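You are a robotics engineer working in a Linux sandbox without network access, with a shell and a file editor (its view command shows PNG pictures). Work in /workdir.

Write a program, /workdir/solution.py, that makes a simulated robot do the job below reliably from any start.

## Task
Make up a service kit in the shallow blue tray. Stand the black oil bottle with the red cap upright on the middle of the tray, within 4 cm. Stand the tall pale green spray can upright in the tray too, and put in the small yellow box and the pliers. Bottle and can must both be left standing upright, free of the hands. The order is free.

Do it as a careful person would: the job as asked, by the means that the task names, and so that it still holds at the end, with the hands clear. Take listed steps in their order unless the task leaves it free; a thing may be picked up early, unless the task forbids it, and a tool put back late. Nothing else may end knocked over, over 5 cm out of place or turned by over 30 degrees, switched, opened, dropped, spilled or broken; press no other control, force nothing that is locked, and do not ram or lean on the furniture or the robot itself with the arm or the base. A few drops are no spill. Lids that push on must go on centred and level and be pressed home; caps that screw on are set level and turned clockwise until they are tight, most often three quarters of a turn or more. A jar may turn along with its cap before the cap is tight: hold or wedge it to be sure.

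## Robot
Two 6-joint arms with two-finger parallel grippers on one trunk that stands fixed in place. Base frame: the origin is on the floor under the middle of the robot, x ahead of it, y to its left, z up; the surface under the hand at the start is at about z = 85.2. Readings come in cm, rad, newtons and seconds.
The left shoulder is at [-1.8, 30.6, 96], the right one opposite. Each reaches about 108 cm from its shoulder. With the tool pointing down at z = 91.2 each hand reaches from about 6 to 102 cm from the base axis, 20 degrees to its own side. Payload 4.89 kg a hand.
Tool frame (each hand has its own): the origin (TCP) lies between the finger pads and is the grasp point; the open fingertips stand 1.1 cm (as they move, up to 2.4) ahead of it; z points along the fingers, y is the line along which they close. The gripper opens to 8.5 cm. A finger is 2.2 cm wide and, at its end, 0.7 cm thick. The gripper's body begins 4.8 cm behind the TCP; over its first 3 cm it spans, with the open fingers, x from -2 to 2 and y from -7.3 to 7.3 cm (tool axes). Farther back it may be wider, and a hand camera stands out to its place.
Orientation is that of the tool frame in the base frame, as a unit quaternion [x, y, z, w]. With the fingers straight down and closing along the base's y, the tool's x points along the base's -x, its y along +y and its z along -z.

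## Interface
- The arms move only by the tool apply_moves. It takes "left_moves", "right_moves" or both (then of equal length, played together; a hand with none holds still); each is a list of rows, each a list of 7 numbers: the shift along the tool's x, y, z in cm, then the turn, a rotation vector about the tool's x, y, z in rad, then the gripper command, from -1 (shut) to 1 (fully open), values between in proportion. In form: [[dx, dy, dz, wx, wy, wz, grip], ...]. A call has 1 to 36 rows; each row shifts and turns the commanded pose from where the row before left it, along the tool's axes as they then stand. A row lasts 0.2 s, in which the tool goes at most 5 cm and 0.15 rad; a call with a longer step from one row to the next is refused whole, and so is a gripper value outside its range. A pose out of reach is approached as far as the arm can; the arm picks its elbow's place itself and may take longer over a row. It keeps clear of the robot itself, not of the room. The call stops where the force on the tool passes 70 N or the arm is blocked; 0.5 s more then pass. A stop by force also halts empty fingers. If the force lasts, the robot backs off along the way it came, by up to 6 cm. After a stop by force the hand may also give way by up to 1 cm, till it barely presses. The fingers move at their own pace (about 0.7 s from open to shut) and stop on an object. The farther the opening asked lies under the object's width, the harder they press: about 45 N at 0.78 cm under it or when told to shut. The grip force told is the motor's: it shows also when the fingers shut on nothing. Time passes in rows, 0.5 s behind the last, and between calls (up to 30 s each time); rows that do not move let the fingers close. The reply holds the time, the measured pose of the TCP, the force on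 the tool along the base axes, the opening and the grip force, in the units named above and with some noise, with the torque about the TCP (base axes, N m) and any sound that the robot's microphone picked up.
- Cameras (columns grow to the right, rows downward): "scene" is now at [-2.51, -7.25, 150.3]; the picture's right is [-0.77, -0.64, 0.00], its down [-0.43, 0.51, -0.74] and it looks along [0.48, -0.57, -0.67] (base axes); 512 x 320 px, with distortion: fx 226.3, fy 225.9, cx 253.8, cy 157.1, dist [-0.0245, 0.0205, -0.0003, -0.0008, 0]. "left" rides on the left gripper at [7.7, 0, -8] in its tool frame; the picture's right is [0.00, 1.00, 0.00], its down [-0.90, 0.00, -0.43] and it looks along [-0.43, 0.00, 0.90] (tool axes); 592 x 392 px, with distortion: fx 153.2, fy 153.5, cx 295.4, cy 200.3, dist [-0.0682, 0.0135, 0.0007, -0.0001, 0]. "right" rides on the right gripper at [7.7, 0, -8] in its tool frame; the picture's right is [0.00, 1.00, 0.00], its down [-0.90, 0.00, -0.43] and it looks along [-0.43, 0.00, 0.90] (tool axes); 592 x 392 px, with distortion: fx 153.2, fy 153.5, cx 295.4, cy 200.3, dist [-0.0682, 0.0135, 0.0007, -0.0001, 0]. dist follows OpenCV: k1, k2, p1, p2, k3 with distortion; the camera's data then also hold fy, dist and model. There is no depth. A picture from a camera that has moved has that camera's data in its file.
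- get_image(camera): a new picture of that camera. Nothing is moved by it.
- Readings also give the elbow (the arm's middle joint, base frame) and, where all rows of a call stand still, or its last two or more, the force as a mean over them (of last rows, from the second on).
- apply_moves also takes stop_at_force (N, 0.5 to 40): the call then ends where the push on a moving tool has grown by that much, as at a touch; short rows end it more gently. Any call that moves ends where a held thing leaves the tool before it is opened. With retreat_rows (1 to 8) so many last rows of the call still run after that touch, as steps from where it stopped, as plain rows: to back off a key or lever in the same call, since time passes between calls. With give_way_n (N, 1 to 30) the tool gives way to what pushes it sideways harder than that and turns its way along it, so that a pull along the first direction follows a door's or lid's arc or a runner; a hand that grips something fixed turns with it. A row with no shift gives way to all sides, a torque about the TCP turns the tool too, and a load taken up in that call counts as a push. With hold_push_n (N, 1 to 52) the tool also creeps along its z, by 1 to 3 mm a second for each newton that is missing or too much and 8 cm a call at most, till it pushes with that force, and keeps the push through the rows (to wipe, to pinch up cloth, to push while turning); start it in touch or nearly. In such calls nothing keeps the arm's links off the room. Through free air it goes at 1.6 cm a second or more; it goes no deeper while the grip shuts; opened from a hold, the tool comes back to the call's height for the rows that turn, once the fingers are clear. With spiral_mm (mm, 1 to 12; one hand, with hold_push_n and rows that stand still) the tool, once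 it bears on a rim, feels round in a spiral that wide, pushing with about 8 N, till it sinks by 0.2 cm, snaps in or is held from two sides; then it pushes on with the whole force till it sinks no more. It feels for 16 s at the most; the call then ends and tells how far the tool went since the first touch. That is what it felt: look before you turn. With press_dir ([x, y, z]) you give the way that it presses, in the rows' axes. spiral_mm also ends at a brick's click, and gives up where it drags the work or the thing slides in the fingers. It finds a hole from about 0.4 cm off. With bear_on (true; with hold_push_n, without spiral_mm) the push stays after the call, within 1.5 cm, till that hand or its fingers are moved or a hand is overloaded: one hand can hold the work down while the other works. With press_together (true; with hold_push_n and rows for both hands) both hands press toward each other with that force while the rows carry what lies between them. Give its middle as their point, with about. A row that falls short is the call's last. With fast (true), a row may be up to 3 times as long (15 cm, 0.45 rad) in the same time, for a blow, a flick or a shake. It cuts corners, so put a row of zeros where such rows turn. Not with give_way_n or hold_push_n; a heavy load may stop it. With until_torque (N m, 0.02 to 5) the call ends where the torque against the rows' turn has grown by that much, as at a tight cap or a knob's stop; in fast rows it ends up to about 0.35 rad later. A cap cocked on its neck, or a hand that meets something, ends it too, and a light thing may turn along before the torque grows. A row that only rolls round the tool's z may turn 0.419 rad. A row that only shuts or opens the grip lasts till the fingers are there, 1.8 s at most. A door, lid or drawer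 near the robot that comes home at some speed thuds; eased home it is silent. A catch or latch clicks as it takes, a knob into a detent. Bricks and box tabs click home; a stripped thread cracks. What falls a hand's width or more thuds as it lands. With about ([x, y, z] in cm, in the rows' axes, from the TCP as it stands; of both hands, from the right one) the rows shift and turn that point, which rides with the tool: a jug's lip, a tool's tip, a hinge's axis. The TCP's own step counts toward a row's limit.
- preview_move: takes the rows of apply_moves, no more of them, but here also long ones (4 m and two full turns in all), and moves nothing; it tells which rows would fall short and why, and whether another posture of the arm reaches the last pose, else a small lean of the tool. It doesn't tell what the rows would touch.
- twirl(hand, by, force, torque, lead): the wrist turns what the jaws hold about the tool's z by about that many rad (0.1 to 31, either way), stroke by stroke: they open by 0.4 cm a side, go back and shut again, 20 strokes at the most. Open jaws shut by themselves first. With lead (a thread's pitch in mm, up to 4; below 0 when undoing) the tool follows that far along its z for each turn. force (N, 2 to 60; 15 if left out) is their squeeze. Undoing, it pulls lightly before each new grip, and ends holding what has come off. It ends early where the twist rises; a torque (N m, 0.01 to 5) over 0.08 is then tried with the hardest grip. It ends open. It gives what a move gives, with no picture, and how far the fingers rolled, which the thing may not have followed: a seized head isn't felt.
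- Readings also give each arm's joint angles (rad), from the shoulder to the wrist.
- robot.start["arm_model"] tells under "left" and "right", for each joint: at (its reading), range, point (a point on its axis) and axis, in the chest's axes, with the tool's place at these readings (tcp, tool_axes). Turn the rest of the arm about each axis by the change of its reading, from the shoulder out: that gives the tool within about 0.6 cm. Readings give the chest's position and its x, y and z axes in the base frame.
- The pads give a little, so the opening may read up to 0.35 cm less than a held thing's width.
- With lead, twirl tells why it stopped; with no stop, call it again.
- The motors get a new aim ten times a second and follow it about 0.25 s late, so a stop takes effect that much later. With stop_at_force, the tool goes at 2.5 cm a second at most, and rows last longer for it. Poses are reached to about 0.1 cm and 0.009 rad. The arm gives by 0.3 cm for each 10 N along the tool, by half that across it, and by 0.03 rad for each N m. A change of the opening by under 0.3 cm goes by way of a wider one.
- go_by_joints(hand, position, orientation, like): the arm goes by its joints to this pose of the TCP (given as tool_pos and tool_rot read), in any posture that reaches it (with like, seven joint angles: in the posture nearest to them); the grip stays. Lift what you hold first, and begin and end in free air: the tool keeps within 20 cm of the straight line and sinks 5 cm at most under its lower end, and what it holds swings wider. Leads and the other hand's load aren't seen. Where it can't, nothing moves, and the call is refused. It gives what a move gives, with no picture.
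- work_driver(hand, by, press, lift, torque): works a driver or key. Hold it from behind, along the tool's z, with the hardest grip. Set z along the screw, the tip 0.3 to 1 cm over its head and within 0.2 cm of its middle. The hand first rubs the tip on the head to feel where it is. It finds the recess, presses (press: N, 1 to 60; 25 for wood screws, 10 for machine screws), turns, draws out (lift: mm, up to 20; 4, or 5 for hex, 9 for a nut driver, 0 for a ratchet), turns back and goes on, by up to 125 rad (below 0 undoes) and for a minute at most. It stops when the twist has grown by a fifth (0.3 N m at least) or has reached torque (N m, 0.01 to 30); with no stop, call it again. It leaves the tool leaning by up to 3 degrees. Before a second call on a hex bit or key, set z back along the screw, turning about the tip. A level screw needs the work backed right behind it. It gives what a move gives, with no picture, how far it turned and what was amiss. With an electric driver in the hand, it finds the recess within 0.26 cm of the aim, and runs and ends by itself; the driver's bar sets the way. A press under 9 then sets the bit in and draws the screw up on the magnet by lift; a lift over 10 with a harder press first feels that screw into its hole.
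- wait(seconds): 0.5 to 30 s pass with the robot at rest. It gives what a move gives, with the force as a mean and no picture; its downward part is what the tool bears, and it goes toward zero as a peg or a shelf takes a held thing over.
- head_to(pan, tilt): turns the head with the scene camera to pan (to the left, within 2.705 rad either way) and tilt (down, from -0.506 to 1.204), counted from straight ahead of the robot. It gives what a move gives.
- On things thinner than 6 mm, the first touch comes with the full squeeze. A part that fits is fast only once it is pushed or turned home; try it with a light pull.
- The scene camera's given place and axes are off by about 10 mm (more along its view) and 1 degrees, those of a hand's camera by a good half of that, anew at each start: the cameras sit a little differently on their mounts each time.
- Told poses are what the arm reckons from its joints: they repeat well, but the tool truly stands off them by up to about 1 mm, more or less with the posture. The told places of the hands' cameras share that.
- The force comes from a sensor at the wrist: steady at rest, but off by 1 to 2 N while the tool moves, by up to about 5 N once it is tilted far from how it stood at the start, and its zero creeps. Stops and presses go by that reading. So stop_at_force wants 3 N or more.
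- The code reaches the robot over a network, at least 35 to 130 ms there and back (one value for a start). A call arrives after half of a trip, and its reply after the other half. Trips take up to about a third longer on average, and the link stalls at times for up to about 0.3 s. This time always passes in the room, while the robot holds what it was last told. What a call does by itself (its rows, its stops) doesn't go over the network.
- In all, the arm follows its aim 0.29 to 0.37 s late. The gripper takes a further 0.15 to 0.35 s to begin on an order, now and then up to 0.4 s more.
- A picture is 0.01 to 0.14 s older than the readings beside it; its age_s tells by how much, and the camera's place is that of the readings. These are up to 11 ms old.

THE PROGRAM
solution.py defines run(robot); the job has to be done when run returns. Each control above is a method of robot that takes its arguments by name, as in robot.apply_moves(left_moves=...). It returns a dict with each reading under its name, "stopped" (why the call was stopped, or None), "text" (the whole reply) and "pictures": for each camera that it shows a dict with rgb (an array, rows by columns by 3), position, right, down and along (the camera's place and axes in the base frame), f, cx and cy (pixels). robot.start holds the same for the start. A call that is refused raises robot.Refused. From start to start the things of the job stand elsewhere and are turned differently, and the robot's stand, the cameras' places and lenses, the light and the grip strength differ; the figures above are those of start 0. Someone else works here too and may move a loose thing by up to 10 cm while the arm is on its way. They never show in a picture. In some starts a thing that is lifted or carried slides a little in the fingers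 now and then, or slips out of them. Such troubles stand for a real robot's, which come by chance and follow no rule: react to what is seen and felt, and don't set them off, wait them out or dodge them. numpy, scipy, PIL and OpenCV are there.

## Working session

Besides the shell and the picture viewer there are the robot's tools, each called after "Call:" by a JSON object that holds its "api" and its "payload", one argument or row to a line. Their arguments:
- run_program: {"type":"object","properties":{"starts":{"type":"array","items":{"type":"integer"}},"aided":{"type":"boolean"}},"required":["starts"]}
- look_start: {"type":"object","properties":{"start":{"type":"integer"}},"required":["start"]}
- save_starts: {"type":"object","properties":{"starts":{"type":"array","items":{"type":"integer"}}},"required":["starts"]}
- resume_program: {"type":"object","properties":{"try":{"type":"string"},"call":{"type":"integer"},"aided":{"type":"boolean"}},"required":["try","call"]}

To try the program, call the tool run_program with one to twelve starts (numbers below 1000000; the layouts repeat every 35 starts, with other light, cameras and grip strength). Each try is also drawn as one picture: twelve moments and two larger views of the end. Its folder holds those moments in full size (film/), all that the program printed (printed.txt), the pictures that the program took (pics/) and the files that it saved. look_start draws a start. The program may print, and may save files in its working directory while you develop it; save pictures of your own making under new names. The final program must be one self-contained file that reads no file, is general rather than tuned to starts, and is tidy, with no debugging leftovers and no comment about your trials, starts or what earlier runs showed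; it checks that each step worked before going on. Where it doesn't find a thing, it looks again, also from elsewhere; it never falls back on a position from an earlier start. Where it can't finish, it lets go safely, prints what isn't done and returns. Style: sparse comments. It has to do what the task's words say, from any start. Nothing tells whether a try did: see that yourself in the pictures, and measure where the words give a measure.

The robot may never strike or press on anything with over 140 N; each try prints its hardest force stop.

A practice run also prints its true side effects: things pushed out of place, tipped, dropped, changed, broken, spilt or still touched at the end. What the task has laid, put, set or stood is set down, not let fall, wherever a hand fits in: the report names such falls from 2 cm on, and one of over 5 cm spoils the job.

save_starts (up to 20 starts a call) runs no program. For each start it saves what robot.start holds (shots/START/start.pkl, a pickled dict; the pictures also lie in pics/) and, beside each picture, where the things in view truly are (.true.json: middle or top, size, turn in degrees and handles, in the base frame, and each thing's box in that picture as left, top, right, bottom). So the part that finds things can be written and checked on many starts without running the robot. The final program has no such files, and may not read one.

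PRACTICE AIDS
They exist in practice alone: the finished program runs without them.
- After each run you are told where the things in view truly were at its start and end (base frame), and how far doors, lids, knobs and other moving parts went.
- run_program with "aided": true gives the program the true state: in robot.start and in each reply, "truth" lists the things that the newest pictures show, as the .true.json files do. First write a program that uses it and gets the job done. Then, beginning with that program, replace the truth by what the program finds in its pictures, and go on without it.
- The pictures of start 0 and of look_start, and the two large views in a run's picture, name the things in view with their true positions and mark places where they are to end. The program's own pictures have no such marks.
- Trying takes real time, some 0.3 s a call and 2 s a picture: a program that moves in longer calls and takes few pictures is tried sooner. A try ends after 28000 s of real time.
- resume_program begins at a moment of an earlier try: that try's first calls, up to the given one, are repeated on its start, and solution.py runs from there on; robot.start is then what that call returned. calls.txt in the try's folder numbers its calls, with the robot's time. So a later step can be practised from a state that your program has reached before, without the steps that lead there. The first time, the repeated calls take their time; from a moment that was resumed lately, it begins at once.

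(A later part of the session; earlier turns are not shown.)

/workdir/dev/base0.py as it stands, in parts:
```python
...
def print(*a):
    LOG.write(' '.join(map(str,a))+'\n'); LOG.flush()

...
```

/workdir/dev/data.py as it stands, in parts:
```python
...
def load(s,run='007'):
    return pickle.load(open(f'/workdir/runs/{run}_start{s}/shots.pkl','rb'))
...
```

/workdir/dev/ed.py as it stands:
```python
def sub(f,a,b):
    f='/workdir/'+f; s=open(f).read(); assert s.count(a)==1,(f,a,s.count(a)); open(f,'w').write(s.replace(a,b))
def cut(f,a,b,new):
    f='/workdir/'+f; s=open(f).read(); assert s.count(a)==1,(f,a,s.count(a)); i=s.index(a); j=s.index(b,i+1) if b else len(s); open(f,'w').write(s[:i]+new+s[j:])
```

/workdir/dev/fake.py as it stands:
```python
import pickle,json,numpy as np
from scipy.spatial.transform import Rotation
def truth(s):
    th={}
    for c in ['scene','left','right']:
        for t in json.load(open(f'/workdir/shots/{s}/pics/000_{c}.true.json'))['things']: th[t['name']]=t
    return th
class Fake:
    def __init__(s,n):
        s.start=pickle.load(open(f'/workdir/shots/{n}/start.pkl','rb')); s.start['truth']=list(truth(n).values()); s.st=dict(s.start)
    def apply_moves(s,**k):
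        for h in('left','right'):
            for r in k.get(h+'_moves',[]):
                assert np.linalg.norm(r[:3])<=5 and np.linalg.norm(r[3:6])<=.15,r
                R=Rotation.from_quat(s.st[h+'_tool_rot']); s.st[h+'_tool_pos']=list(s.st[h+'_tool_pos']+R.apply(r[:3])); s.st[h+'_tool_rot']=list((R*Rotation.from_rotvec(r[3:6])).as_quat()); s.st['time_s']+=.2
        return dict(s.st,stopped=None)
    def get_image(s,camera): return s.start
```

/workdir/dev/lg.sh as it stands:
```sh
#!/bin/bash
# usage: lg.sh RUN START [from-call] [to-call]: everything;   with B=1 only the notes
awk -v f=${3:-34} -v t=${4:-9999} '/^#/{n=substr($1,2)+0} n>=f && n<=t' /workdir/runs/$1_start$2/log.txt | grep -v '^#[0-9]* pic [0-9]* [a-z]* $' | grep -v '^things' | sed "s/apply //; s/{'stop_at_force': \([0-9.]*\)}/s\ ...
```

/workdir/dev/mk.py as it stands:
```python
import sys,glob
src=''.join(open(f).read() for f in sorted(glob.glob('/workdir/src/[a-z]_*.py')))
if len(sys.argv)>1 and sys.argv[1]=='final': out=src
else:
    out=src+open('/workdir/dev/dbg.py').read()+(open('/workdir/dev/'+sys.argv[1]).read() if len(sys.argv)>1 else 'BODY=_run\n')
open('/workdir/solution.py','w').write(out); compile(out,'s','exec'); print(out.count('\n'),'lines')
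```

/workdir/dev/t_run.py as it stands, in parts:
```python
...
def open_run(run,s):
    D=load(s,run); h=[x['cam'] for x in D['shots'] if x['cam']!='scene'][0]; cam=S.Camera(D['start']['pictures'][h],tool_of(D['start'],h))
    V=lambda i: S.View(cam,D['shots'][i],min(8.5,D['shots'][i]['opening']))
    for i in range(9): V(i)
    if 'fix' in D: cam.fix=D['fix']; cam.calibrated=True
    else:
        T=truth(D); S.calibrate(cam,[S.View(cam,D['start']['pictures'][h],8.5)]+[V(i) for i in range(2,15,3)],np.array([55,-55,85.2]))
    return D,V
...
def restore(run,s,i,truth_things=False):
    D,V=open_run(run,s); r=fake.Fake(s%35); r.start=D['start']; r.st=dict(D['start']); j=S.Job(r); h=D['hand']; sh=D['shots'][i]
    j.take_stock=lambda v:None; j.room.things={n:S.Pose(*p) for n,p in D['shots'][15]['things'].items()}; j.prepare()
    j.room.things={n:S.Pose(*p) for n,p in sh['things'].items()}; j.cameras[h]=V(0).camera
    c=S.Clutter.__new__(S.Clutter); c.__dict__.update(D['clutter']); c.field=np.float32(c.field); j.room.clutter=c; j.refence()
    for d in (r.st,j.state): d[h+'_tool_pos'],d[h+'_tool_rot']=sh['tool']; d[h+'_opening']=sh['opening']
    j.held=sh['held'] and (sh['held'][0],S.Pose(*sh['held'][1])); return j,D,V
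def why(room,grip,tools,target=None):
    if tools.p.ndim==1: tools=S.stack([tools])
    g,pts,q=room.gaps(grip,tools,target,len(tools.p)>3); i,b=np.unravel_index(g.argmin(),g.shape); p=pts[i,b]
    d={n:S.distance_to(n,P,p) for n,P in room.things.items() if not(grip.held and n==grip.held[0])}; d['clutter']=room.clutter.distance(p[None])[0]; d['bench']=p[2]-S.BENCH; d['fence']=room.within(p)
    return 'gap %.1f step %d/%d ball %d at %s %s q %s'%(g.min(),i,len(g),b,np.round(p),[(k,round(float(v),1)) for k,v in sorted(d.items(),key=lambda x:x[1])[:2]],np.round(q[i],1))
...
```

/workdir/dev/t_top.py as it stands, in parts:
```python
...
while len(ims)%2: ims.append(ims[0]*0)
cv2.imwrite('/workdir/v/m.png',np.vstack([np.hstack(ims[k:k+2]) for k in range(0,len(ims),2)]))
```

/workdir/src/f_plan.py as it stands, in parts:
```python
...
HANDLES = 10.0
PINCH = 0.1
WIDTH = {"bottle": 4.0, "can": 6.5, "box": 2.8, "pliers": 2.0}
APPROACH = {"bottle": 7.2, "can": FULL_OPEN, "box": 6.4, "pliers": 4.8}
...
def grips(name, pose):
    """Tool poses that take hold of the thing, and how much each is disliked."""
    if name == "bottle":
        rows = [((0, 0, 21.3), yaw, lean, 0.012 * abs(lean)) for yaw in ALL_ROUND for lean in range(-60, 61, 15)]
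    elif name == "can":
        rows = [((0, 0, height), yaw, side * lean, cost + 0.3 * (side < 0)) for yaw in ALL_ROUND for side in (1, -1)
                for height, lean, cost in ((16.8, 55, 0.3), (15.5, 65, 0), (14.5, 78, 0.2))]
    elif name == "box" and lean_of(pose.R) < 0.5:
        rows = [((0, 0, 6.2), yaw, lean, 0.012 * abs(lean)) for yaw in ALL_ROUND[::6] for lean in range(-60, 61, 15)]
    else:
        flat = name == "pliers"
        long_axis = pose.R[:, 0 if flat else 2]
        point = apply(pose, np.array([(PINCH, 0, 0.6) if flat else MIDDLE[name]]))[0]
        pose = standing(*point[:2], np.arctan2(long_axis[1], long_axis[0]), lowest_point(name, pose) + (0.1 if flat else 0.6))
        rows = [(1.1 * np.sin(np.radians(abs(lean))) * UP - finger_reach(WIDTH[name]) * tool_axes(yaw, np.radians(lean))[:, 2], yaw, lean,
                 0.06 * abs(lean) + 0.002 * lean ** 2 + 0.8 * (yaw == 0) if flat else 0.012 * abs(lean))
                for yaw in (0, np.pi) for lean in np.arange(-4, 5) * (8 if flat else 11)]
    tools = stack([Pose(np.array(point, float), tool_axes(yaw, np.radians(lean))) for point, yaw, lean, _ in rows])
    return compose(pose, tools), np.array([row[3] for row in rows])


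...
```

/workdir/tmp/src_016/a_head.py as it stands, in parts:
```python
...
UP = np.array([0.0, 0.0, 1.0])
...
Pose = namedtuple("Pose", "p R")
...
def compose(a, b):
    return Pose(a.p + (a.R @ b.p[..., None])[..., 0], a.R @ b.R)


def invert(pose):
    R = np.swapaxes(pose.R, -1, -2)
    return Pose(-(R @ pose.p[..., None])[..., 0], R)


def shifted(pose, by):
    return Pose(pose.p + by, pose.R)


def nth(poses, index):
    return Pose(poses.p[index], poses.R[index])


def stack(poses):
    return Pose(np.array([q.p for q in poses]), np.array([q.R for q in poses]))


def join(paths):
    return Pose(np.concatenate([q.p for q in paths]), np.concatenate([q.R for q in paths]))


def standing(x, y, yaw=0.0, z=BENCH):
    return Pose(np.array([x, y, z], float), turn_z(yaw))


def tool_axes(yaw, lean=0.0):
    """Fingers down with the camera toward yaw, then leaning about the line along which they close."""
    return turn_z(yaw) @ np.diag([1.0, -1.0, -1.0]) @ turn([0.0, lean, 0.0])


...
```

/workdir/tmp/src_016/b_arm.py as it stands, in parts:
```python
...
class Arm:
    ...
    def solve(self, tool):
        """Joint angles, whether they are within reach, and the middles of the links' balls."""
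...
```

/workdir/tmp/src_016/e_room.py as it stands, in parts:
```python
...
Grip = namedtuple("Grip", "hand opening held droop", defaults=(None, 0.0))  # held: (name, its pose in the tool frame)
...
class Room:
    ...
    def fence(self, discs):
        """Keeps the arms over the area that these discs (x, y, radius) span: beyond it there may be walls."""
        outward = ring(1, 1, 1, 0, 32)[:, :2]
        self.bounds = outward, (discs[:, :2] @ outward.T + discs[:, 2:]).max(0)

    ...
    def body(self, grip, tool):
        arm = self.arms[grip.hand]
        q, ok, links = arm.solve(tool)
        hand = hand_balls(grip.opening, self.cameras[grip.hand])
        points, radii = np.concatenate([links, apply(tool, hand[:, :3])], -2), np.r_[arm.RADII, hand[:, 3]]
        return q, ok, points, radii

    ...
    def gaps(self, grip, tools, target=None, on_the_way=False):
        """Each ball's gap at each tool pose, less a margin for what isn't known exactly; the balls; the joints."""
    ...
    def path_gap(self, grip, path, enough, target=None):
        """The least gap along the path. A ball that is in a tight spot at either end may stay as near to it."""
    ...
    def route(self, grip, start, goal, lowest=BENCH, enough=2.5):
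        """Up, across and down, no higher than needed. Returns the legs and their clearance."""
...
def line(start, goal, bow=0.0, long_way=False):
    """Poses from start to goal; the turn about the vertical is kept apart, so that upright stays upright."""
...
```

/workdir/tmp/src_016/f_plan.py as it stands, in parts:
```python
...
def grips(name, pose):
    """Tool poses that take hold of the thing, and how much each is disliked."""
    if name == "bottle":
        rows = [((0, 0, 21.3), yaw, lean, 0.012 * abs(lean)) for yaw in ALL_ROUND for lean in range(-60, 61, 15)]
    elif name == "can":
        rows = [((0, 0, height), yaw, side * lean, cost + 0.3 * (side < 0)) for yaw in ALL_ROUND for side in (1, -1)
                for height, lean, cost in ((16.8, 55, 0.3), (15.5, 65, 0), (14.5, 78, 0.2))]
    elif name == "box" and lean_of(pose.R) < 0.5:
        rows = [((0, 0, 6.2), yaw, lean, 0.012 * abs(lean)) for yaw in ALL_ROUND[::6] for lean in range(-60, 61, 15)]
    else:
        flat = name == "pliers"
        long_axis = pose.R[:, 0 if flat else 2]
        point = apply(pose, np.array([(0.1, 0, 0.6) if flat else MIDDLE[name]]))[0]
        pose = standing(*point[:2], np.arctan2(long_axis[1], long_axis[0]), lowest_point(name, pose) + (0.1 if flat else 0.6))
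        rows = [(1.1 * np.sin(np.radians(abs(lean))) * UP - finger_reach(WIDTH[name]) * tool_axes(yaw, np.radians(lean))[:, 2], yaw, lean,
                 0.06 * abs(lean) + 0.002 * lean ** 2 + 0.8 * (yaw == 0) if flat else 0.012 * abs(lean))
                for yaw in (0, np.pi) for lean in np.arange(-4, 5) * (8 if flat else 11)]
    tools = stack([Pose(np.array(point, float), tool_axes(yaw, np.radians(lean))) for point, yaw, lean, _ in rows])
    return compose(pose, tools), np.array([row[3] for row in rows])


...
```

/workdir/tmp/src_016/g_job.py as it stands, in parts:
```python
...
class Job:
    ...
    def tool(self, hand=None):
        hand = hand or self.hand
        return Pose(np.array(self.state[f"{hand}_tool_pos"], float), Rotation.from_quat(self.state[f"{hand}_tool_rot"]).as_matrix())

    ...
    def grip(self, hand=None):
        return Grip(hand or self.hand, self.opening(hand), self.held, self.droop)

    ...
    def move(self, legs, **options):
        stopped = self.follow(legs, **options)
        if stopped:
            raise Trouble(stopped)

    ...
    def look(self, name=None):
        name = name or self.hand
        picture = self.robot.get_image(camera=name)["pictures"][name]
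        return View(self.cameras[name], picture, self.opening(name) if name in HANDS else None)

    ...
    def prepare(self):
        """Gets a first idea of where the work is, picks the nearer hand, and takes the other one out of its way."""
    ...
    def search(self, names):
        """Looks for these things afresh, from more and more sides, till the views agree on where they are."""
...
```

```bash
cd /workdir && python - <<'E'
import sys; sys.path.insert(0,'dev')
from ed import *
sub('src/f_plan.py','(PINCH, 0, 0.6) if flat','(0.1, 0, 0.6) if flat')
sub('src/f_plan.py','PINCH = 0.1\n','')
E
cat > dev/t_tilt.py <<'E'
import pickle,glob,sys,numpy as np
from scipy.spatial.transform import Rotation
key=dict(box='yellow spark plug box',can='parts cleaner can',bottle='motor oil bottle')
for d in sorted(sum([glob.glob('/workdir/runs/%s_start*'%r) for r in sys.argv[1:]],[])):
    try: D=pickle.load(open(d+'/shots.pkl','rb'))
    except Exception as e: continue
    out=[]; last=None
    for i,s in enumerate(D['shots']):
        h=s.get('held')
        if not h or h[0] not in key: last=None; continue
        t=[t for t in s['truth'] or [] if t['name']==key[h[0]]]
        if not t: continue
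        t=t[0]; R=Rotation.from_quat(s['tool'][1]).as_matrix(); v=R.T@(np.array(t['centre'])-s['tool'][0])
        if last is None: v0=v; last=(v,0)
        if np.abs(v-last[0]).max()>.3 or abs(t['tilt']-last[1])>1.5:
            out.append('%d %s tilt %s d_tool %s'%(i,h[0],t['tilt'],np.round(v-v0,1).tolist())); last=(v,t['tilt'])
    if out: print(d[-12:],'\n   '+'\n   '.join(out))
E
python dev/t_tilt.py 009 010 011 012 013 014 015 016
```

```text
s/014_start1 
   74 bottle tilt 2 d_tool [0.0, -0.0, -0.0]
s/014_start3 
   63 bottle tilt 17 d_tool [0.2, 0.0, 0.2]
   64 bottle tilt 29 d_tool [1.4, 0.0, 0.8]
   65 bottle tilt 3 d_tool [8.9, -0.0, 0.4]
s/014_start9 
   42 box tilt 3 d_tool [-0.1, -0.1, 0.0]
   45 box tilt 1 d_tool [-0.1, -0.1, 0.0]
   64 bottle tilt 0 d_tool [0.1, 0.1, 0.3]
s/015_start3 
   46 can tilt 0 d_tool [-0.4, 0.1, 0.2]
s/015_start5 
   61 box tilt 2 d_tool [-0.0, -0.1, 0.2]
/016_start32 
   25 box tilt 3 d_tool [-0.2, 0.0, 0.3]
   32 can tilt 0 d_tool [-1.0, 0.1, 0.5]
s/016_start7 
   88 box tilt 16 d_tool [-0.8, -0.1, 0.5]
   89 box tilt 19 d_tool [-0.8, -0.1, 0.5]
   113 can tilt 3 d_tool [-0.3, 0.0, 0.4]
   196 bottle tilt 5 d_tool [2.0, -0.2, 1.5]
```

```bash
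cd /workdir && grep -n "pic 8[4-9] \|pic 9[0-9] \|pic 10[0-2] " runs/016_start7/log.txt | head -3; dev/lg.sh 016 7 | awk '/pic 84 /{f=1} f{print} /pic 92 /{exit}' ; echo; dev/lg.sh 014 3 | awk '/pic 60 /{f=1} f{print} /pic 66 /{exit}'; grep -o '"pic 8[4-9]' -c runs/016_start7/log.txt
```

```text
253:#167 pic 84 right 
257:#170 pic 85 right 
260:#172 pic 86 right 

0
```

```bash
cd /workdir && sed -n 253,282p runs/016_start7/log.txt | cut -c1-220; echo; grep -n "pic 61 " runs/014_start3/log.txt;  awk '/pic 61 /{f=1} f{print} /pic 66 /{exit}' runs/014_start3/log.txt | cut -c1-220
```

```text
#167 pic 84 right 
refit box 0.87 [-0.12, 0.02, 0.0] -0.02
#168 t=315.2 apply r 1  p [27.77, -13.66, 96.28] o 6.4 F [-0.6, -1.7, -0.3] q1 0.94  ['stops so far: 4, the hardest at 85 N']
#169 t=317.4 apply r 6 {'stop_at_force': 6} p [28.59, -16.06, 93.96] o 6.4 F [-1.0, -1.3, 0.3] q1 0.89  ['stops so far: 4, the hardest at 85 N']
#170 pic 85 right 
refit box 0.89 [-0.02, -0.01, 0.0] 0.0
#171 t=319.8 apply r 6 {'stop_at_force': 6} p [29.45, -18.42, 91.32] o 6.4 F [-0.8, -1.0, 0.0] q1 0.84  ['stops so far: 4, the hardest at 85 N']
#172 pic 86 right 
refit box 0.95 [-0.05, 0.04, 0.0] -0.0
#173 t=321.8 apply r 3  p [29.44, -18.42, 91.33] o 3.0 F [-0.88, -0.94, 0.01] q1 0.84  ['stops so far: 4, the hardest at 85 N']
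grip box 3.0 19.6
#174 pic 87 right 
#175 t=323.6 apply r 5  p [29.45, -18.42, 92.38] o 3.0 F [-0.5, -1.9, -0.4] q1 0.84  ['stops so far: 4, the hardest at 85 N']
#176 pic 88 right SLID box [-0.0, 0.2, -1.0]
slide box 1.25 0.69 0.68
carry 1.46 [39.28, -61.72, 91.73] 5.65
#177 t=325.7 apply r 5  p [29.42, -18.4, 97.35] o 3.0 F [-0.5, -2.0, -1.6] q1 0.84  ['stops so far: 4, the hardest at 85 N']
#178 pic 89 right SLID box [0.0, 0.2, -0.9]
slide box 0.0 0.69 0.69
#179 t=328.3 apply r 9  p [32.83, -33.5, 97.39] o 3.0 F [-1.0, -1.2, -1.2] q1 0.4  ['stops so far: 4, the hardest at 85 N']
#180 pic 90 right SLID box [0.0, 0.2, -1.0]
slide box 0.0 0.35 0.35
#181 t=330.7 apply r 8  p [35.9, -46.65, 97.41] o 3.0 F [-1.1, -0.7, -0.6] q1 -0.04  ['stops so far: 4, the hardest at 85 N']
#182 pic 91 right SLID box [0.0, 0.1, -1.0]
slide box 0.0 0.4 0.4
#183 t=333.3 apply r 9  p [39.24, -61.7, 97.38] o 3.0 F [-1.1, -1.6, -0.1] q1 -0.44  ['stops so far: 4, the hardest at 85 N']
#184 pic 92 right SLID box [0.1, 0.1, -0.9]
slide box 0.0 0.59 0.59
#185 t=335.1 apply r 4  p [39.25, -61.76, 94.25] o 3.0 F [-0.7, -0.9, -0.2] q1 -0.44  ['stops so far: 4, the hardest at 85 N']
#186 pic 93 right SLID box [0.1, 0.1, -1.0]

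195:#141 pic 61 right 
#141 pic 61 right 
hold bottle 3.91 0.74 0.88 [-0.66, 0.01, 0.56] [-0.0, 0.09, -0.0]
carry 1.48 [33.39, -54.18, 108.66] 4.0
#142 t=245.2 apply r 1  p [49.93, -31.04, 112.68] o 3.91 F [0.4, -1.8, -7.0] q1 -0.04  
#143 pic 62 right 
hold bottle 3.91 0.86 0.87 [0.0, -0.0, -0.07] [0.0, -0.0, 0.0]
#144 t=248.3 apply r 10  p [44.46, -38.7, 112.67] o 3.91 F [-0.4, -0.1, -6.6] q1 -0.31  
#145 pic 63 right 
hold bottle 3.91 0.84 0.87 [-0.65, 0.53, 0.59] [0.04, 0.05, 0.0]
#146 t=251.5 apply r 10  p [38.91, -46.41, 112.67] o 3.91 F [0.5, 0.3, -5.8] q1 -0.43  
#147 pic 64 right SLID bottle [-0.2, 1.2, -1.1]; SLID lid [0.1, -0.5, 0.2]
hold bottle 3.91 0.5 0.52 [-2.15, 10.18, 8.65] [0.72, 0.15, 0.0]
#148 t=254.6 apply r 10  p [33.39, -54.19, 112.75] o 3.64 F [1.3, -0.4, -5.9] q1 -0.43  
#149 pic 65 right can [37.7, -67.4, 96.1] 43.0; button [37.7, -67.4, 108.0] ; SLID bottle [3.3, 6.5, -5.1]; SLID lid [-1.1, -2.1, 0.4]
watch can 0.21 0.6 [37.72, -67.43, 85.6]
hold bottle 3.64 0.0 0.0 [0.08, 0.15, -0.03] [0.01, -0.0, 0.0]
#150 t=256.2 apply r 1  p [33.44, -54.17, 111.14] o 3.64 F [1.0, -1.1, -6.0] q1 -0.44  
#151 pic 66 right SLID bottle [3.4, 6.6, -5.0]; SLID lid [-1.1, -2.1, 0.4]
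```

```bash
cd /workdir && grep -n "TROUBLE\|options" runs/016_start18/log.txt | head; awk '/^options \[\(.box/{f=1} f{print; n++} n>16{exit}' runs/016_start18/log.txt | cut -c1-250; grep -rn "preview" dev/*.py tmp/*.py 2>/dev/null | head -5; grep -rl "would fall short" runs/*/printed.txt runs/*/log.txt runs/*/calls.txt 2>/dev/null | head
```

```text
35:options [('pliers', np.float64(-0.1), [-0.2, 0.2, -1.0]), ('box', np.float64(0.9), [0.8, -0.3, -0.5])]
37:TROUBLE the arm fell short
39:options [('pliers', np.float64(-0.1), [-0.2, 0.2, -1.0]), ('box', np.float64(0.9), [0.8, -0.3, -0.5])]
50:TROUBLE the arm fell short
52:TROUBLE no place to look from
54:TROUBLE no place to look from
56:TROUBLE no place to look from
58:TROUBLE no place to look from
60:TROUBLE no place to look from
62:TROUBLE no place to look from
dev/dbg.py:29:            elif k!='preview_move':
dev/e1.py:8:    print(robot.preview_move(right_moves=[[-80,0,0,0,0,0,1]]))
tmp/sol010.py:1390:            elif k!='preview_move':
runs/004_start0/printed.txt
```

```bash
cd /workdir && sed -n 33,53p runs/016_start18/log.txt | cut -c1-250; grep "would fall short" runs/004_start0/printed.txt | cut -c1-1500; sed -n 34,48p runs/016_start18/calls.txt | cut -c1-200; python - <<'E'
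import pickle
D=pickle.load(open('/workdir/runs/016_start18/shots.pkl','rb')); print({k:v for k,v in D['start'].items() if k not in('pictures','truth','text')})
E
```

```text
#33 pic 14 right 
things {'tray': [34.2, -48.23, 85.2, 1.61, 0.0], 'bottle': [42.79, -21.23, 85.2, 3.08, 0.0], 'box': [33.53, -18.71, 85.2, 1.23, 0.0], 'can': [53.82, -69.24, 85.2, -0.1, 0.0], 'pliers': [67.63, -66.64, 85.2, -0.95, 0.0]}
options [('pliers', np.float64(-0.1), [-0.2, 0.2, -1.0]), ('box', np.float64(0.9), [0.8, -0.3, -0.5])]
#34 t=87.6 apply r 13  p [28.95, -16.22, 97.73] o 6.43 F [0.2, -0.7, -3.4] q1 1.04  
TROUBLE the arm fell short
things {'tray': [34.2, -48.23, 85.2, 1.61, 0.0], 'bottle': [42.79, -21.23, 85.2, 3.08, 0.0], 'box': [33.53, -18.71, 85.2, 1.23, 0.0], 'can': [53.82, -69.24, 85.2, -0.1, 0.0], 'pliers': [67.63, -66.64, 85.2, -0.95, 0.0]}
options [('pliers', np.float64(-0.1), [-0.2, 0.2, -1.0]), ('box', np.float64(0.9), [0.8, -0.3, -0.5])]
#35 t=95.0 apply r 1  p [27.84, -16.62, 94.95] o 6.43 F [0.4, -0.7, -3.7] q1 1.08  
#36 pic 15 right 
refit box 0.88 [0.14, 0.06, 0.0] 0.27
#37 t=102.2 apply r 5  p [27.67, -18.09, 94.92] o 6.43 F [-0.2, -0.5, -3.9] q1 1.0  
#38 pic 16 right 
refit box 0.85 [0.01, -0.01, 0.0] 0.01
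#39 t=103.4 apply r 1  p [27.66, -18.07, 94.93] o 6.43 F [-0.1, -0.6, -4.0] q1 1.0  
#40 t=104.5 apply r 6 {'stop_at_force': 6} p [27.88, -18.13, 94.75] o 6.43 F [-0.3, -0.6, -3.8] q1 1.0  
#41 t=105.9 apply r 3  p [27.88, -18.12, 94.76] o 6.43 F [-0.35, -0.81, -3.72] q1 1.0  
#42 t=108.1 apply r 7  p [21.83, -17.45, 98.28] o 6.43 F [0.2, -0.8, -4.6] q1 1.24  
TROUBLE the arm fell short
things {'tray': [34.2, -48.23, 85.2, 1.61, 0.0], 'bottle': [42.79, -21.23, 85.2, 3.08, 0.0], 'box': [33.68, -18.66, 85.2, 1.5, 0.0], 'can': [53.82, -69.24, 85.2, -0.1, 0.0], 'pliers': [67.63, -66.64, 85.2, -0.95, 0.0]}
TROUBLE no place to look from
things {'tray': [34.2, -48.23, 85.2, 1.61, 0.0], 'bottle': [42.79, -21.23, 85.2, 3.08, 0.0], 'box': [33.68, -18.66, 85.2, 1.5, 0.0], 'can': [53.82, -69.24, 85.2, -0.1, 0.0], 'pliers': [67.63, -66.64, 85.2, -0.95, 0.0]}
{'stopped': None, 'text': 'right hand would fall short: row 1 (row 1: joint 3 at its end (1 is at the shoulder); short by 54.1 cm and 0.0 rad; no clear posture reaches the last pose from here)', 'right hand would fall short': 'row 1 (row 1: joint 3 at its end (1 is at the shoulder); short by 54.1 cm and 0.0 rad; no clear posture reaches the last pose from here)', 'truth': [{'name': 'motor oil bottle', 'centre': [50.0, -31.0, 96.3], 'size': [11.7, 5.8, 22.3], 'yaw': 90.0, 'tilt': 0, 'foot_top_z': [85.2, 107.5]}, {'name': 'blue tray', 'top': [34.0, -53.3, 85.6], 'size': [38.0, 23.0], 'yaw': 92.0}, {'name': 'parts cleaner can', 'centre': [58.5, -68.5, 95.7], 'size': [6.5, 6.5, 21.0], 'yaw': -33.0, 'tilt': 0, 'foot_top_z': [85.2, 106.1]}, {'name': 'yellow spark plug box', 'centre': [38.2, -25.9, 89.4], 'size': [2.6, 3.0, 8.5], 'yaw': -43.0, 'tilt': 0, 'foot_top_z': [85.2, 93.7]}, {'name': 'blue parts tray', 'centre': [34.0, -53.3, 87.1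], 'size': [40.0, 25.0, 3.8], 'yaw': 92.0, 'tilt': 0, 'foot_top_z': [85.2, 89.0]}, {'name': 'blue pliers', 'centre': [73.0, -55.0, 85.7], 'size': [6.5, 13.9, 1.1], 'yaw': -180.0, 'tilt': 0, 'foot_top_z': [85.2, 86.3]}, {'name': 'spray button', 'centre': [58.5, -68.5, 107.6], 'moves': 'slides', 'axis': [0.0, 0.0, -1.0], 'now': -0.0, 'shut_open': [0.0, 0.3]}, {'name': 'lid', 'centre': [50.0, -31.0, 106.7], 'size': [4.0, 4.0, 2.2], 'yaw': 90.0, 'tilt': 0, 'foot_top_z': [105.6, 107.8]}, {'name': 'sliding vice jaw', 'centre': [63.0, -24.3, 96.0], 'moves'
34 87.6 s apply_moves
35 95.0 s apply_moves
36 95.1 s get_image
37 102.2 s apply_moves
38 102.3 s get_image
39 103.4 s apply_moves
40 104.5 s apply_moves
41 105.9 s apply_moves
42 108.1 s apply_moves
43 145.0 s apply_moves
{'stopped': None, 'time_s': 0.0, 'left_tool_pos': [47.25, -4.46, 111.53], 'left_tool_rot': [-0.001, 1.0, 0.0, 0.0], 'left_ft_force': [0.0, 0.0, 0.0], 'left_moment': [0.0, 0.0, 0.0], 'left_opening': 8.51, 'left_grip_force': 0.0, 'left_joint angles': [0.628, 0.274, 0.0, 1.326, 1.6, 1.571, 0.628], 'left_elbow': [14.91, 34.71, 136.89], 'right_tool_pos': [26.22, -39.61, 111.66], 'right_tool_rot': [0.0, 1.0, -0.001, 0.0], 'right_ft_force': [0.0, 0.0, 0.0], 'right_moment': [0.0, 0.0, 0.0], 'right_opening': 8.51, 'right_grip_force': 0.1, 'right_joint angles': [-0.6, -0.855, 0.0, 2.115, 1.264, 1.573, -0.599], 'right_elbow': [-20.09, -23.31, 123.89], 'chest position': [0.0, -0.01, 95.99], 'chest axes': [[1.0, 0.0004, 0.0], [-0.0004, 1.0, 0.0], [0.0, 0.0, 1.0]], 'head pan, tilt': [-0.539, 0.874], 'arm_model': {'left': {'at': [0.62797, 0.27437, 0.0, 1.32575, 1.59959, 1.57132, 0.62867], 'range': [[-2.96706, 2.96706], [-1.65806, 1.95477], [0.0, 0.0], [0.03491, 2.86234], [-1.15192, 4.76475], [-2.96706, 2.96706], [-3.05433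, 3.05433]], 'point': [[6.0, 42.0, 0.0], [-2.11, 30.83, 0.0], [-2.11, 30.83, 0.0], [14.91, 34.67, 40.91], [46.62, 11.64, 39.75], [39.15, 1.37, 39.75], [47.24, -4.5, 29.75]], 'axis': [[0.0, 0.0, -1.0], [0.5876, 0.8092, 0.0], [0.0, 0.0, 0.0], [0.5876, 0.8092, 0.0], [-0.5876, -0.8092, 0.0], [0.8092, -0.5876, -0.0006], [0.0002, -0.0007, 1.0]], 'slides': [False, False, False, False, False, False, False], 'tcp': [47.24, -4.49, 15.54], 'tool_axes': [[-1.0, -0.0006, 0.0002], [-0.0006, 1.0, 0.0007], [-0.0002, 0.0007, -1.0]]}, 'right': {'at': [-0.59952, -0.85469, 0.0, 2.11586, 1.26292, 1.57202, -0.599], 'range': [[-2.96706, 2.96706], [-1.65806, 1.95477], [0.0, 0.0], [0.03491, 2.86234], [-1.15192, 4.76475], [-2.96706, 2.96706], [-3.05433, 3.05433]], 'point': [[6.0, -42.0, 0.0], [13.79, -30.61, 0.0], [13.79, -30.61, 0.0], [-20.07, -23.33, 27.9], [10.75, -44.4, 39.84], [17.92, -33.92, 39.84], [26.18, -39.58, 29.86]], 'axis': [[0.0, 0.0, 1.0], [0.5643, 0.8256, 0.0], [0.0, 0.0, 0.0], [0.5643, 0.8256, 0.0], [-0.5643, -0.8256, 0.0], [-0.8256, 0.5643, -0.0017], [0.0007, -0.002, -1.0]], 'slides': [False, False, False, False, False, False, False], 'tcp': [26.19, -39.61, 15.66], 'tool_axes': [[-1.0, 0.0006, -0.0007], [0.0006, 1.0, -0.002], [0.0007, -0.002, -1.0]]}}}
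```

```bash
cd /workdir && cat > dev/x_prev.py <<'E'

def BODY(robot):
    job=Job(robot); job.prepare(); h=job.hand; arm=job.room.arms[h]; rng=np.random.default_rng(1); out=[]
    t=job.tool(); job.move([line(t,Pose(np.array([50,-40,120.]),t.R))]); t=job.tool()
    while len(out)<260:
        R=tool_axes(rng.uniform(-np.pi,np.pi),rng.uniform(-1.35,1.35)); z=rng.uniform(88,135); a=rng.uniform(-1.3,0.5)
        d=np.array([np.cos(a),np.sin(a),0]); A=Pose(d*60+z*UP,R); B=Pose(d*12+z*UP,R)
        l1=line(t,A)
        if not arm.solve(l1)[1].all(): continue
        l2=line(A,B); ok=arm.solve(l2)[1]; n=len(ok) if ok.all() else np.argmin(ok)
        if n<8: continue
        l2=nth(l2,slice(n)); P=join([nth(l1,np.linspace(0,len(l1.p)-1,8).round().astype(int)),nth(l2,slice(1,None))])
        st=compose(invert(nth(P,slice(-1))),nth(P,slice(1,None)))
        rows=np.c_[st.p,Rotation.from_matrix(st.R).as_rotvec(),np.ones(len(st.p))].tolist()
        r=robot.preview_move(right_moves=rows); out.append((tuple(P),r['text']))
    pickle.dump(out,open('prev.pkl','wb')); job.look()
E
python dev/mk.py x_prev.py
```

```text
1620 lines
```

Call:
{"api": "run_program", "payload": {
  "starts": [18]
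}}

```text
start 18: the program ran to its end; ended at 36 s after 265 calls; force stops 0; side effects: none; picture: runs/018_start18/film.png
truly, at the start (base frame, cm): motor oil bottle middle [42.6, -21.3, 96.3], turned 177.0 degrees; blue tray top [34.0, -48.3, 85.6], turned 92.0 degrees; parts cleaner can middle [53.6, -69.3, 95.7], turned -4.0 degrees; yellow spark plug box middle [33.5, -18.7, 89.4], turned -95.0 degrees; blue parts tray middle [34.0, -48.3, 87.1], turned 92.0 degrees; blue pliers middle [66.6, -63.0, 85.7], turned 179.0 degrees; lid middle [42.6, -21.3, 106.7], turned 177.0 degrees; sliding vice jaw middle [63.0, -19.3, 96.0], slid to 0.8 (shut 0.0, open 8.0); vice handle middle [61.6, -10.0, 86.3], turned to 576.0 degrees (shut 0.0, open 5760.0); spray button middle [53.6, -69.3, 107.6], slid to -0.0 (shut 0.0, open 0.3); oily rag middle [59.1, -46.2, 89.5], turned 130.0 degrees
truly, at the end (base frame, cm): motor oil bottle middle [42.6, -21.3, 96.3], turned 177.0 degrees; blue tray top [34.0, -48.3, 85.6], turned 92.0 degrees; parts cleaner can middle [53.6, -69.3, 95.7], turned -4.0 degrees; yellow spark plug box middle [33.5, -18.7, 89.4], turned -95.0 degrees; blue parts tray middle [34.0, -48.3, 87.1], turned 92.0 degrees; blue pliers middle [66.6, -63.0, 85.7], turned 179.0 degrees; lid middle [42.6, -21.3, 106.7], turned 177.0 degrees; spray button middle [53.6, -69.3, 107.6], slid to -0.0 (shut 0.0, open 0.3); oily rag middle [59.1, -46.2, 89.5], turned 130.0 degrees; sliding vice jaw middle [63.0, -19.3, 96.0], slid to 0.8 (shut 0.0, open 8.0); pliers handle middle [65.0, -64.7, 85.7], turned to -0.0 degrees (shut 0.0, open 32.0)
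truly, parts that move: sliding vice jaw slides from 0 (shut) to 80 (open) mm: 8 at the start, 8 to 8 on the way, 8 at the end; vice handle turns from 0 (shut) to 5760 (open) degrees: 576 at the start, 576 to 576 on the way, 576 at the end; spray button slides from 0 (shut) to 3 (open) mm: -0 at the start, -0 to -0 on the way, -0 at the end; pliers handle turns from 0 (shut) to 32 (open) degrees: -0 at the start, -0 to -0 on the way, -0 at the end
```

```bash
cd /workdir && cat > dev/t_prev.py <<'E'
from t_find import *
import fake,re,collections
O=pickle.load(open('/workdir/runs/018_start18/prev.pkl','rb')); r=fake.Fake(18); j=S.Job(r); j.take_stock=lambda v:None; j.room.things={'box':S.standing(40,-50),'can':S.standing(40,-50)}; j.prepare()
print(collections.Counter(re.sub(r'[-0-9.]+','#',t)[:150] for _,t in O).most_common(12))
print([t for _,t in O][:4])
E
cd dev && python t_prev.py
```

```text
[('every row is in reach', 216), ("right hand would fall short: row # (row #: the arm would meet the robot's body; short by # cm and # rad; no clear posture reaches the last pose from h", 6), ("right hand would fall short: row #, #, #, # (row #: the arm would meet the robot's body; short by # cm and # rad; no clear posture reaches the last po", 5), ("right hand would fall short: row #, #, # (row #: the arm would meet the robot's body; short by # cm and # rad; no clear posture reaches the last pose ", 4), ("right hand would fall short: row #, #, #, #, # (row #: the arm would meet the robot's body; short by # cm and # rad; no clear posture reaches the last", 4), ("right hand would fall short: row #, #, #, #, #, #, #, #, #, #, #, #, #, #, #, #, #, #, # (row #: the arm would meet the robot's body; short by # cm an", 3), ("right hand would fall short: row #, # (row #: the arm would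 meet the robot's body; short by # cm and # rad; no clear posture reaches the last pose fro", 3), ("right hand would fall short: row #, #, #, #, #, #, #, #, #, #, #, #, #, #, #, #, #, # (row #: the arm would meet the robot's body; short by # cm and #", 2), ("right hand would fall short: row #, #, #, #, #, # (row #: the arm would meet the robot's body; short by # cm and # rad; no clear posture reaches the l", 2), ("right hand would fall short: row #, #, #, #, #, #, #, # (row #: the arm would meet the robot's body; short by # cm and # rad; no clear posture reaches", 2), ('right hand would fall short: row #, #, #, #, #, #, #, #, #, #, #, #, #, #, #, #, #, #, #, #, #, #, #, # (row #: the arm would meet the other arm; shor', 2), ('right hand would fall short: row #, #, #, #, #, #, #, #, #, #, #, #, #, #, #, #, #, #, #, #, #, #, #, #, # (row #: the arm would meet the other arm; s', 2)]
['every row is in reach', 'every row is in reach', 'every row is in reach', 'every row is in reach']
```

```bash
cd /workdir && cat >> dev/t_prev.py <<'E'
room=j.room; g=S.Grip('right',8.5); free=[]; hits=[]
for P,t in O:
    P=S.Pose(*P); m=re.search(r'\(row (\d+): (.*?); short by ([\d.]+) cm',t); n=len(P.p)
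    if m:
        n=int(m[1]); 
        q,ok,pts,rad=room.body(g,S.nth(P,n)); 
        if 'body' in m[2]: hits.append((pts,float(m[3]),q))
        else: print(m[2],np.round(P.p[n]))
    q,ok,pts,rad=room.body(g,S.nth(P,slice(n))); free.append(pts)
free=np.concatenate(free); print(free.shape,len(hits))
for pts,by,q in hits:
    d=np.hypot(pts[:,0]+3,pts[:,1])-rad; b=d.argmin(); print('short %.1f ball %d at %s surf-dist %.1f'%(by,b,np.round(pts[b]),d[b]),np.round(q,1))
import matplotlib; matplotlib.use('Agg'); import matplotlib.pyplot as plt
f,ax=plt.subplots(1,2,figsize=(14,7)); big=rad>4
D=np.hypot(free[...,0],free[...,1])-rad
ax[0].plot(D[:,big].ravel(),free[:,big,2].ravel(),'.',ms=1); ax[0].set_xlim(-5,25); ax[1].plot(free[:,big,0].ravel(),free[:,big,1].ravel(),'.',ms=1); ax[1].set_xlim(-25,25); ax[1].set_ylim(-30,20)
for pts,by,q in hits:
    d=np.hypot(pts[:,0],pts[:,1])-rad; b=d.argmin(); ax[0].plot(d[b],pts[b,2],'rx'); ax[1].plot(*pts[b,:2],'rx')
plt.savefig('/workdir/v/m.png',dpi=70)
E
cd dev && python t_prev.py | tail -n +3
```

```text
the arm would meet the other arm [14.  0. 94.]
the arm would meet the other arm [ 51.  10. 101.]
the arm would meet the other arm [55. 11. 99.]
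the arm would meet the other arm [ 51.  24. 100.]
the arm would meet the other arm [ 56.  22. 104.]
the arm would meet the other arm [ 56.  21. 110.]
the arm would meet the other arm [ 55.  23. 103.]
the arm would meet the other arm [ 58.   5. 108.]
(7406, 57, 3) 36
short 1.3 ball 1 at [ -1. -29. 104.] surf-dist 19.4 [ 0.1 -0.7  2.5  1.5  2.3 -1. ]
short 0.4 ball 20 at [ -1.  -1. 118.] surf-dist -3.1 [ 1.4 -0.1  2.2  2.   2.1 -1.3]
short 1.6 ball 4 at [ -7. -11. 126.] surf-dist 2.3 [-0.8 -0.8  2.5  1.4  1.7 -0.3]
short 2.3 ball 20 at [ -3.  -1. 136.] surf-dist -3.8 [ 1.4 -0.2  1.9  1.6  2.4 -1.5]
short 1.3 ball 17 at [ -3.  -2. 115.] surf-dist -3.6 [1.5 0.2 2.  1.6 2.2 2.5]
short 1.5 ball 17 at [ 18. -15. 112.] surf-dist 20.5 [ 0.7 -0.1  2.4  2.8  2.6  1. ]
short 0.4 ball 17 at [  4.   5. 145.] surf-dist 3.0 [1.3 0.2 1.2 0.7 2.4 2.4]
short 0.4 ball 20 at [  5.  -2. 156.] surf-dist 2.6 [ 1.2 -0.2  1.3  0.9  2.1  2. ]
short 0.5 ball 3 at [ -9. -22. 120.] surf-dist 13.8 [-0.3 -0.7  2.4  1.1  1.1  0.6]
short 0.8 ball 4 at [  4. -22. 136.] surf-dist 13.7 [0.9 0.4 2.  3.  2.6 0.8]
short 1.8 ball 20 at [-3.  0. 98.] surf-dist -5.0 [1.4 0.7 2.3 3.8 2.7 0.7]
short 1.9 ball 5 at [  3. -22. 133.] surf-dist 14.4 [-1.4 -0.5  2.5  1.4  1.3  0.3]
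short 0.7 ball 17 at [  8.   4. 149.] surf-dist 5.9 [1.2 0.1 1.1 0.7 2.  2.5]
short 1.9 ball 20 at [  6.  -0. 149.] surf-dist 3.4 [ 1.2 -0.1  1.6  2.2  2.2  0.5]
short 0.4 ball 3 at [-10. -20. 118.] surf-dist 12.4 [-0.4 -0.8  2.3  1.2  2.1 -1. ]
short 0.9 ball 50 at [  4.  -6. 142.] surf-dist 4.8 [ 1.4 -0.4  1.9  2.4  2.1  0.4]
short 0.9 ball 17 at [ -2.  -0. 128.] surf-dist -4.7 [ 1.4  0.1  1.8  0.9  2.  -0.3]
short 2.3 ball 4 at [ -8. -26. 135.] surf-dist 16.9 [-0.2 -0.4  2.4  1.3  1.3  0.2]
short 0.7 ball 0 at [ -2. -31.  96.] surf-dist 21.5 [ 0.6 -0.   2.3  2.7  2.6 -2. ]
short 1.7 ball 20 at [ -3.   1. 125.] surf-dist -4.2 [ 1.4 -0.1  2.   1.8  2.5 -1.4]
short 1.1 ball 19 at [  1.  -9. 153.] surf-dist 4.8 [ 1.3 -0.4  1.6  1.7  1.9  0.6]
short 0.5 ball 4 at [ -9. -15. 128.] surf-dist 6.5 [-0.6 -0.7  2.6  1.7  2.2  1.9]
short 0.6 ball 5 at [ -2. -16. 129.] surf-dist 7.9 [-1.2 -0.7  2.4  1.   1.1  0.5]
short 1.3 ball 4 at [ -7. -17. 131.] surf-dist 8.0 [-0.6 -0.6  2.8  2.1  0.8  1.4]
short 2.0 ball 18 at [ -3.   1. 130.] surf-dist -3.9 [ 1.5 -0.   1.8  1.5  2.3  1.9]
short 0.7 ball 4 at [  0.  -4. 118.] surf-dist -4.4 [-1.1 -1.   2.5  0.7  0.7 -2.4]
short 1.1 ball 17 at [ -2.   0. 144.] surf-dist -4.2 [ 1.4  0.   1.4  0.7  2.3 -0.6]
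short 2.2 ball 4 at [ -6. -26. 136.] surf-dist 16.9 [-0.2 -0.4  2.5  1.3  1.9  2.8]
short 1.4 ball 20 at [ -2.   1. 124.] surf-dist -3.7 [ 1.4 -0.1  2.   1.4  2.3 -0.9]
short 1.0 ball 17 at [  8.   6. 150.] surf-dist 7.1 [1.2 0.2 1.1 0.5 2.  2.7]
short 1.6 ball 4 at [ 17. -32. 138.] surf-dist 28.8 [-1.2 -0.1  2.3  0.9  1.4  0. ]
short 1.7 ball 20 at [ -3.  -3. 110.] surf-dist -2.5 [ 1.4 -0.   2.4  2.   2.4 -1.2]
short 2.0 ball 20 at [ -5.  -6. 145.] surf-dist 0.7 [ 1.5 -0.3  1.6  1.   2.5  2. ]
short 2.2 ball 4 at [ 11. -11. 128.] surf-dist 8.9 [0.9 0.7 1.9 3.2 2.6 0.9]
short 1.1 ball 20 at [ -2.  -1. 140.] surf-dist -3.5 [ 1.4 -0.2  1.5  0.6  2.3  2.6]
short 1.5 ball 5 at [  6. -16. 130.] surf-dist 10.5 [-1.5 -0.6  2.4  1.3  1.7 -0.2]Traceback (most recent call last):
  File "/workdir/dev/t_prev.py", line 18, in <module>
    import matplotlib; matplotlib.use('Agg'); import matplotlib.pyplot as plt
    ^^^^^^^^^^^^^^^^^
ModuleNotFoundError: No module named 'matplotlib'
```

```bash
cd /workdir/dev && python - <<'E'
from t_run import *
import re
O=pickle.load(open('/workdir/runs/018_start18/prev.pkl','rb')); r=fake.Fake(18); j=S.Job(r); j.take_stock=lambda v:None; j.room.things={'box':S.standing(40,-50),'can':S.standing(40,-50)}; j.prepare()
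room=j.room; room.things={}; room.fence(np.array([[0,0,300.]])); g=S.Grip('right',8.5); S.BENCH=0; fr=[]
for P,t in O:
    P=S.Pose(*P); m=re.search(r'\(row (\d+): (.*?); short by ([\d.]+) cm',t); n=len(P.p)
    if m:
        n=int(m[1]); G,pts,q=room.gaps(g,S.nth(P,slice(n,n+1))); b=G[0].argmin()
        if G[0,b]>-.5: print(m[2][-9:],m[3],'gap %.1f ball %d'%(G[0,b],b),'tcp',np.round(P.p[n]),'wrist',np.round(pts[0,19]),'elb',np.round(pts[0,4]),np.round(q[0],1))
    G,pts,q=room.gaps(g,S.nth(P,slice(n))); fr.append(np.c_[G.min(1),G.argmin(1),q])
fr=np.concatenate(fr); print('free poses',len(fr),'model says <0:',(fr[:,0]<0).sum(),'max q1',np.sort(fr[:,2])[-10:].round(2))
D,V=open_run('016',18); sh=D['shots'][16]; T=S.Pose(np.array(sh['tool'][0]),S.Rotation.from_quat(sh['tool'][1]).as_matrix())
G,pts,q=room.gaps(g,S.stack([T])); print(G.min(),G.argmin(),q.round(2),pts[0,:21].round())
E
```

```text
ot's body 1.3 gap 4.4 ball 43 tcp [ 19. -44.  97.] wrist [ 26. -27. 114.] elb [-21. -30. 130.] [ 0.1 -0.7  2.5  1.5  2.3 -1. ]
other arm 1.2 gap -0.3 ball 20 tcp [55. 11. 99.] wrist [ 45.  21. 119.] elb [ 13. -14. 130.] [0.8 0.6 1.2 1.8 2.2 1.6]
ot's body 1.5 gap 10.0 ball 0 tcp [ 43. -22. 106.] wrist [ 25. -10. 117.] elb [ -5. -33. 138.] [ 0.7 -0.1  2.4  2.8  2.6  1. ]
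ot's body 0.5 gap -0.5 ball 34 tcp [ 22. -21.  99.] wrist [ 29. -36. 117.] elb [-16. -20. 128.] [-0.3 -0.7  2.4  1.1  1.1  0.6]
ot's body 0.8 gap 7.0 ball 4 tcp [ 46.  -0. 103.] wrist [ 25.   6. 113.] elb [  4. -22. 136.] [0.9 0.4 2.  3.  2.6 0.8]
ot's body 0.4 gap 4.9 ball 42 tcp [ 16. -45. 104.] wrist [ 27. -36. 124.] elb [-18. -17. 125.] [-0.4 -0.8  2.3  1.2  2.1 -1. ]
ot's body 2.3 gap 0.6 ball 30 tcp [ 20. -25.  94.] wrist [ 34. -33. 111.] elb [ -8. -26. 135.] [-0.2 -0.4  2.4  1.3  1.3  0.2]
ot's body 0.7 gap 10.0 ball 0 tcp [ 45. -22. 104.] wrist [ 29.  -9. 116.] elb [ -3. -31. 138.] [ 0.6 -0.   2.3  2.7  2.6 -2. ]
ot's body 0.5 gap -0.2 ball 4 tcp [ 18. -51.  94.] wrist [ 29. -42. 113.] elb [ -9. -15. 128.] [-0.6 -0.7  2.6  1.7  2.2  1.9]
ot's body 0.6 gap -0.3 ball 34 tcp [ 32. -39. 101.] wrist [ 25. -56. 117.] elb [ 10. -12. 129.] [-1.2 -0.7  2.4  1.   1.1  0.5]
ot's body 1.3 gap 1.3 ball 4 tcp [ 36. -25.  90.] wrist [ 28. -41. 107.] elb [ -7. -17. 131.] [-0.6 -0.6  2.8  2.1  0.8  1.4]
ot's body 1.0 gap 0.4 ball 17 tcp [ 15.  -5. 127.] wrist [ 11.  13. 143.] elb [ -4. -29. 138.] [1.2 0.2 1.1 0.5 2.  2.7]
ot's body 1.6 gap 0.6 ball 29 tcp [ 25. -43. 100.] wrist [ 30. -66. 107.] elb [ 17. -32. 138.] [-1.2 -0.1  2.3  0.9  1.4  0. ]
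ot's body 2.2 gap 2.2 ball 4 tcp [50.  5. 91.] wrist [ 29.  12. 101.] elb [ 11. -11. 128.] [0.9 0.7 1.9 3.2 2.6 0.9]
ot's body 1.5 gap -0.1 ball 32 tcp [ 17. -51.  96.] wrist [ 20. -63. 117.] elb [ 19. -16. 130.] [-1.5 -0.6  2.4  1.3  1.7 -0.2]
free poses 7406 model says <0: 372 max q1 [1.48 1.48 1.49 1.49 1.53 1.53 1.54 1.54 1.59 1.6 ]
3.717535171473969 18 [[ 1.    0.08  2.78  3.53  2.46 -2.37]] [[ -6. -35.  96.]
 [ -5. -34. 107.]
 [ -5. -33. 117.]
 [ -4. -32. 128.]
 [ -4. -32. 138.]
 [  7. -39. 138.]
 [  8. -38. 134.]
 [  9. -36. 129.]
 [  9. -35. 125.]
 [ 10. -34. 121.]
 [ 11. -33. 117.]
 [ 11. -32. 113.]
 [ 12. -31. 109.]
 [ 13. -30. 105.]
 [ 13. -29. 101.]
 [ 10. -27. 101.]
 [  6. -25. 101.]
 [  3. -23. 101.]
 [  5. -19. 104.]
 [  7. -16. 107.]
 [  5. -16. 108.]]
```

```bash
cd /workdir/dev && python - <<'E'
from t_run import *
j,D,V=restore('016',18,16); room=j.room; T=j.tool(); T=S.Pose(np.array([21.83,-17.45,98.28]),T.R); g=j.grip()
print(why(room,g,T))
for h in (5,10,20,30): print(why(room,g,S.line(T,S.shifted(T,h*S.UP))), room.path_gap(g,S.line(T,S.shifted(T,h*S.UP)),2.5))
goal=S.Pose(np.array([40,-30,125.]),S.tool_axes(np.pi))
for yaw in (0,1.5,3.1,-1.5):
    goal=S.Pose(np.array([40,-30,125.]),S.tool_axes(yaw)); legs,gap=room.route(g,T,goal,S.BENCH+34); print(yaw,gap,legs and why(room,g,S.join(legs)))
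E
sed -n 49,53p ../runs/016_start18/log.txt | cut -c1-200; grep -n "^#4[3-6]" ../runs/016_start18/log.txt
```

```text
gap 0.2 step 0/1 ball 4 at [-10. -47. 137.] [('fence', 10.2), ('bench', 52.1)] q [ 1.2 -0.2  2.7  2.8  2.6 -2. ]
gap -5.9 step 3/4 ball 4 at [-13. -54. 135.] [('fence', 4.1), ('bench', 49.6)] q [ 1.2 -0.4  2.6  2.6  2.6 -2. ] 2.749999999999999
gap -9.5 step 5/6 ball 4 at [-14. -58. 133.] [('fence', 0.5), ('bench', 47.5)] q [ 1.2 -0.5  2.5  2.4  2.6 -2. ] 0.19720536532793442
gap -12.3 step 10/11 ball 4 at [-15. -61. 131.] [('fence', -2.3), ('bench', 45.4)] q [ 1.2 -0.6  2.3  2.1  2.6 -2. ] -4.410232097819135
gap -12.4 step 12/16 ball 4 at [-15. -61. 130.] [('fence', -2.4), ('bench', 45.2)] q [ 1.2 -0.6  2.2  1.9  2.6 -2. ] -12.436685459266073
0 -inf None
1.5 -12.338002672864434 gap -12.3 step 11/63 ball 4 at [-15. -61. 131.] [('fence', -2.3), ('bench', 45.3)] q [ 1.2 -0.6  2.3  2.   2.6 -2. ]
3.1 -12.338002672864434 gap -12.3 step 11/50 ball 4 at [-15. -61. 131.] [('fence', -2.3), ('bench', 45.3)] q [ 1.2 -0.6  2.3  2.   2.6 -2. ]
-1.5 -12.338002672864434 gap -12.3 step 11/36 ball 4 at [-15. -61. 131.] [('fence', -2.3), ('bench', 45.3)] q [ 1.2 -0.6  2.3  2.   2.6 -2. ]
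#42 t=108.1 apply r 7  p [21.83, -17.45, 98.28] o 6.43 F [0.2, -0.8, -4.6] q1 1.24  
TROUBLE the arm fell short
things {'tray': [34.2, -48.23, 85.2, 1.61, 0.0], 'bottle': [42.79, -21.23, 85.2, 3.08, 0.0], 'box': [33.68, -18.66, 85.2, 1.5, 0.0], 'can': [53.82, -69.24, 85.2, -0.1, 0.0], 'pliers': [67.63, -66.64, 
TROUBLE no place to look from
things {'tray': [34.2, -48.23, 85.2, 1.61, 0.0], 'bottle': [42.79, -21.23, 85.2, 3.08, 0.0], 'box': [33.68, -18.66, 85.2, 1.5, 0.0], 'can': [53.82, -69.24, 85.2, -0.1, 0.0], 'pliers': [67.63, -66.64, 
87:#43 t=145.0 apply r 17 {'stop_at_force': 10} p [21.83, -17.47, 113.08] o 8.51 F [0.0, -1.2, -4.5] q1 1.24  
```

```bash
cd /workdir && cat > dev/x_round.py <<'E'

def BODY(robot):
    job=Job(robot); job.prepare(); ims=[]
    for pan in (2.7,1.7,-1.7,-2.7):
        robot.head_to(pan=pan,tilt=0.55); ims.append(robot.get_image(camera='scene')['pictures']['scene']['rgb'][...,::-1])
    cv2.imwrite('round.png',np.hstack(ims)); job.look()
E
python dev/mk.py x_round.py; ls runs/016_start18/film | head -20
```

```text
1610 lines
00_0s.png
01_5s.png
02_11s.png
03_22s.png
04_32s.png
05_48s.png
06_88s.png
07_95s.png
08_102s.png
09_108s.png
10_145s.png
11_145s.png
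```

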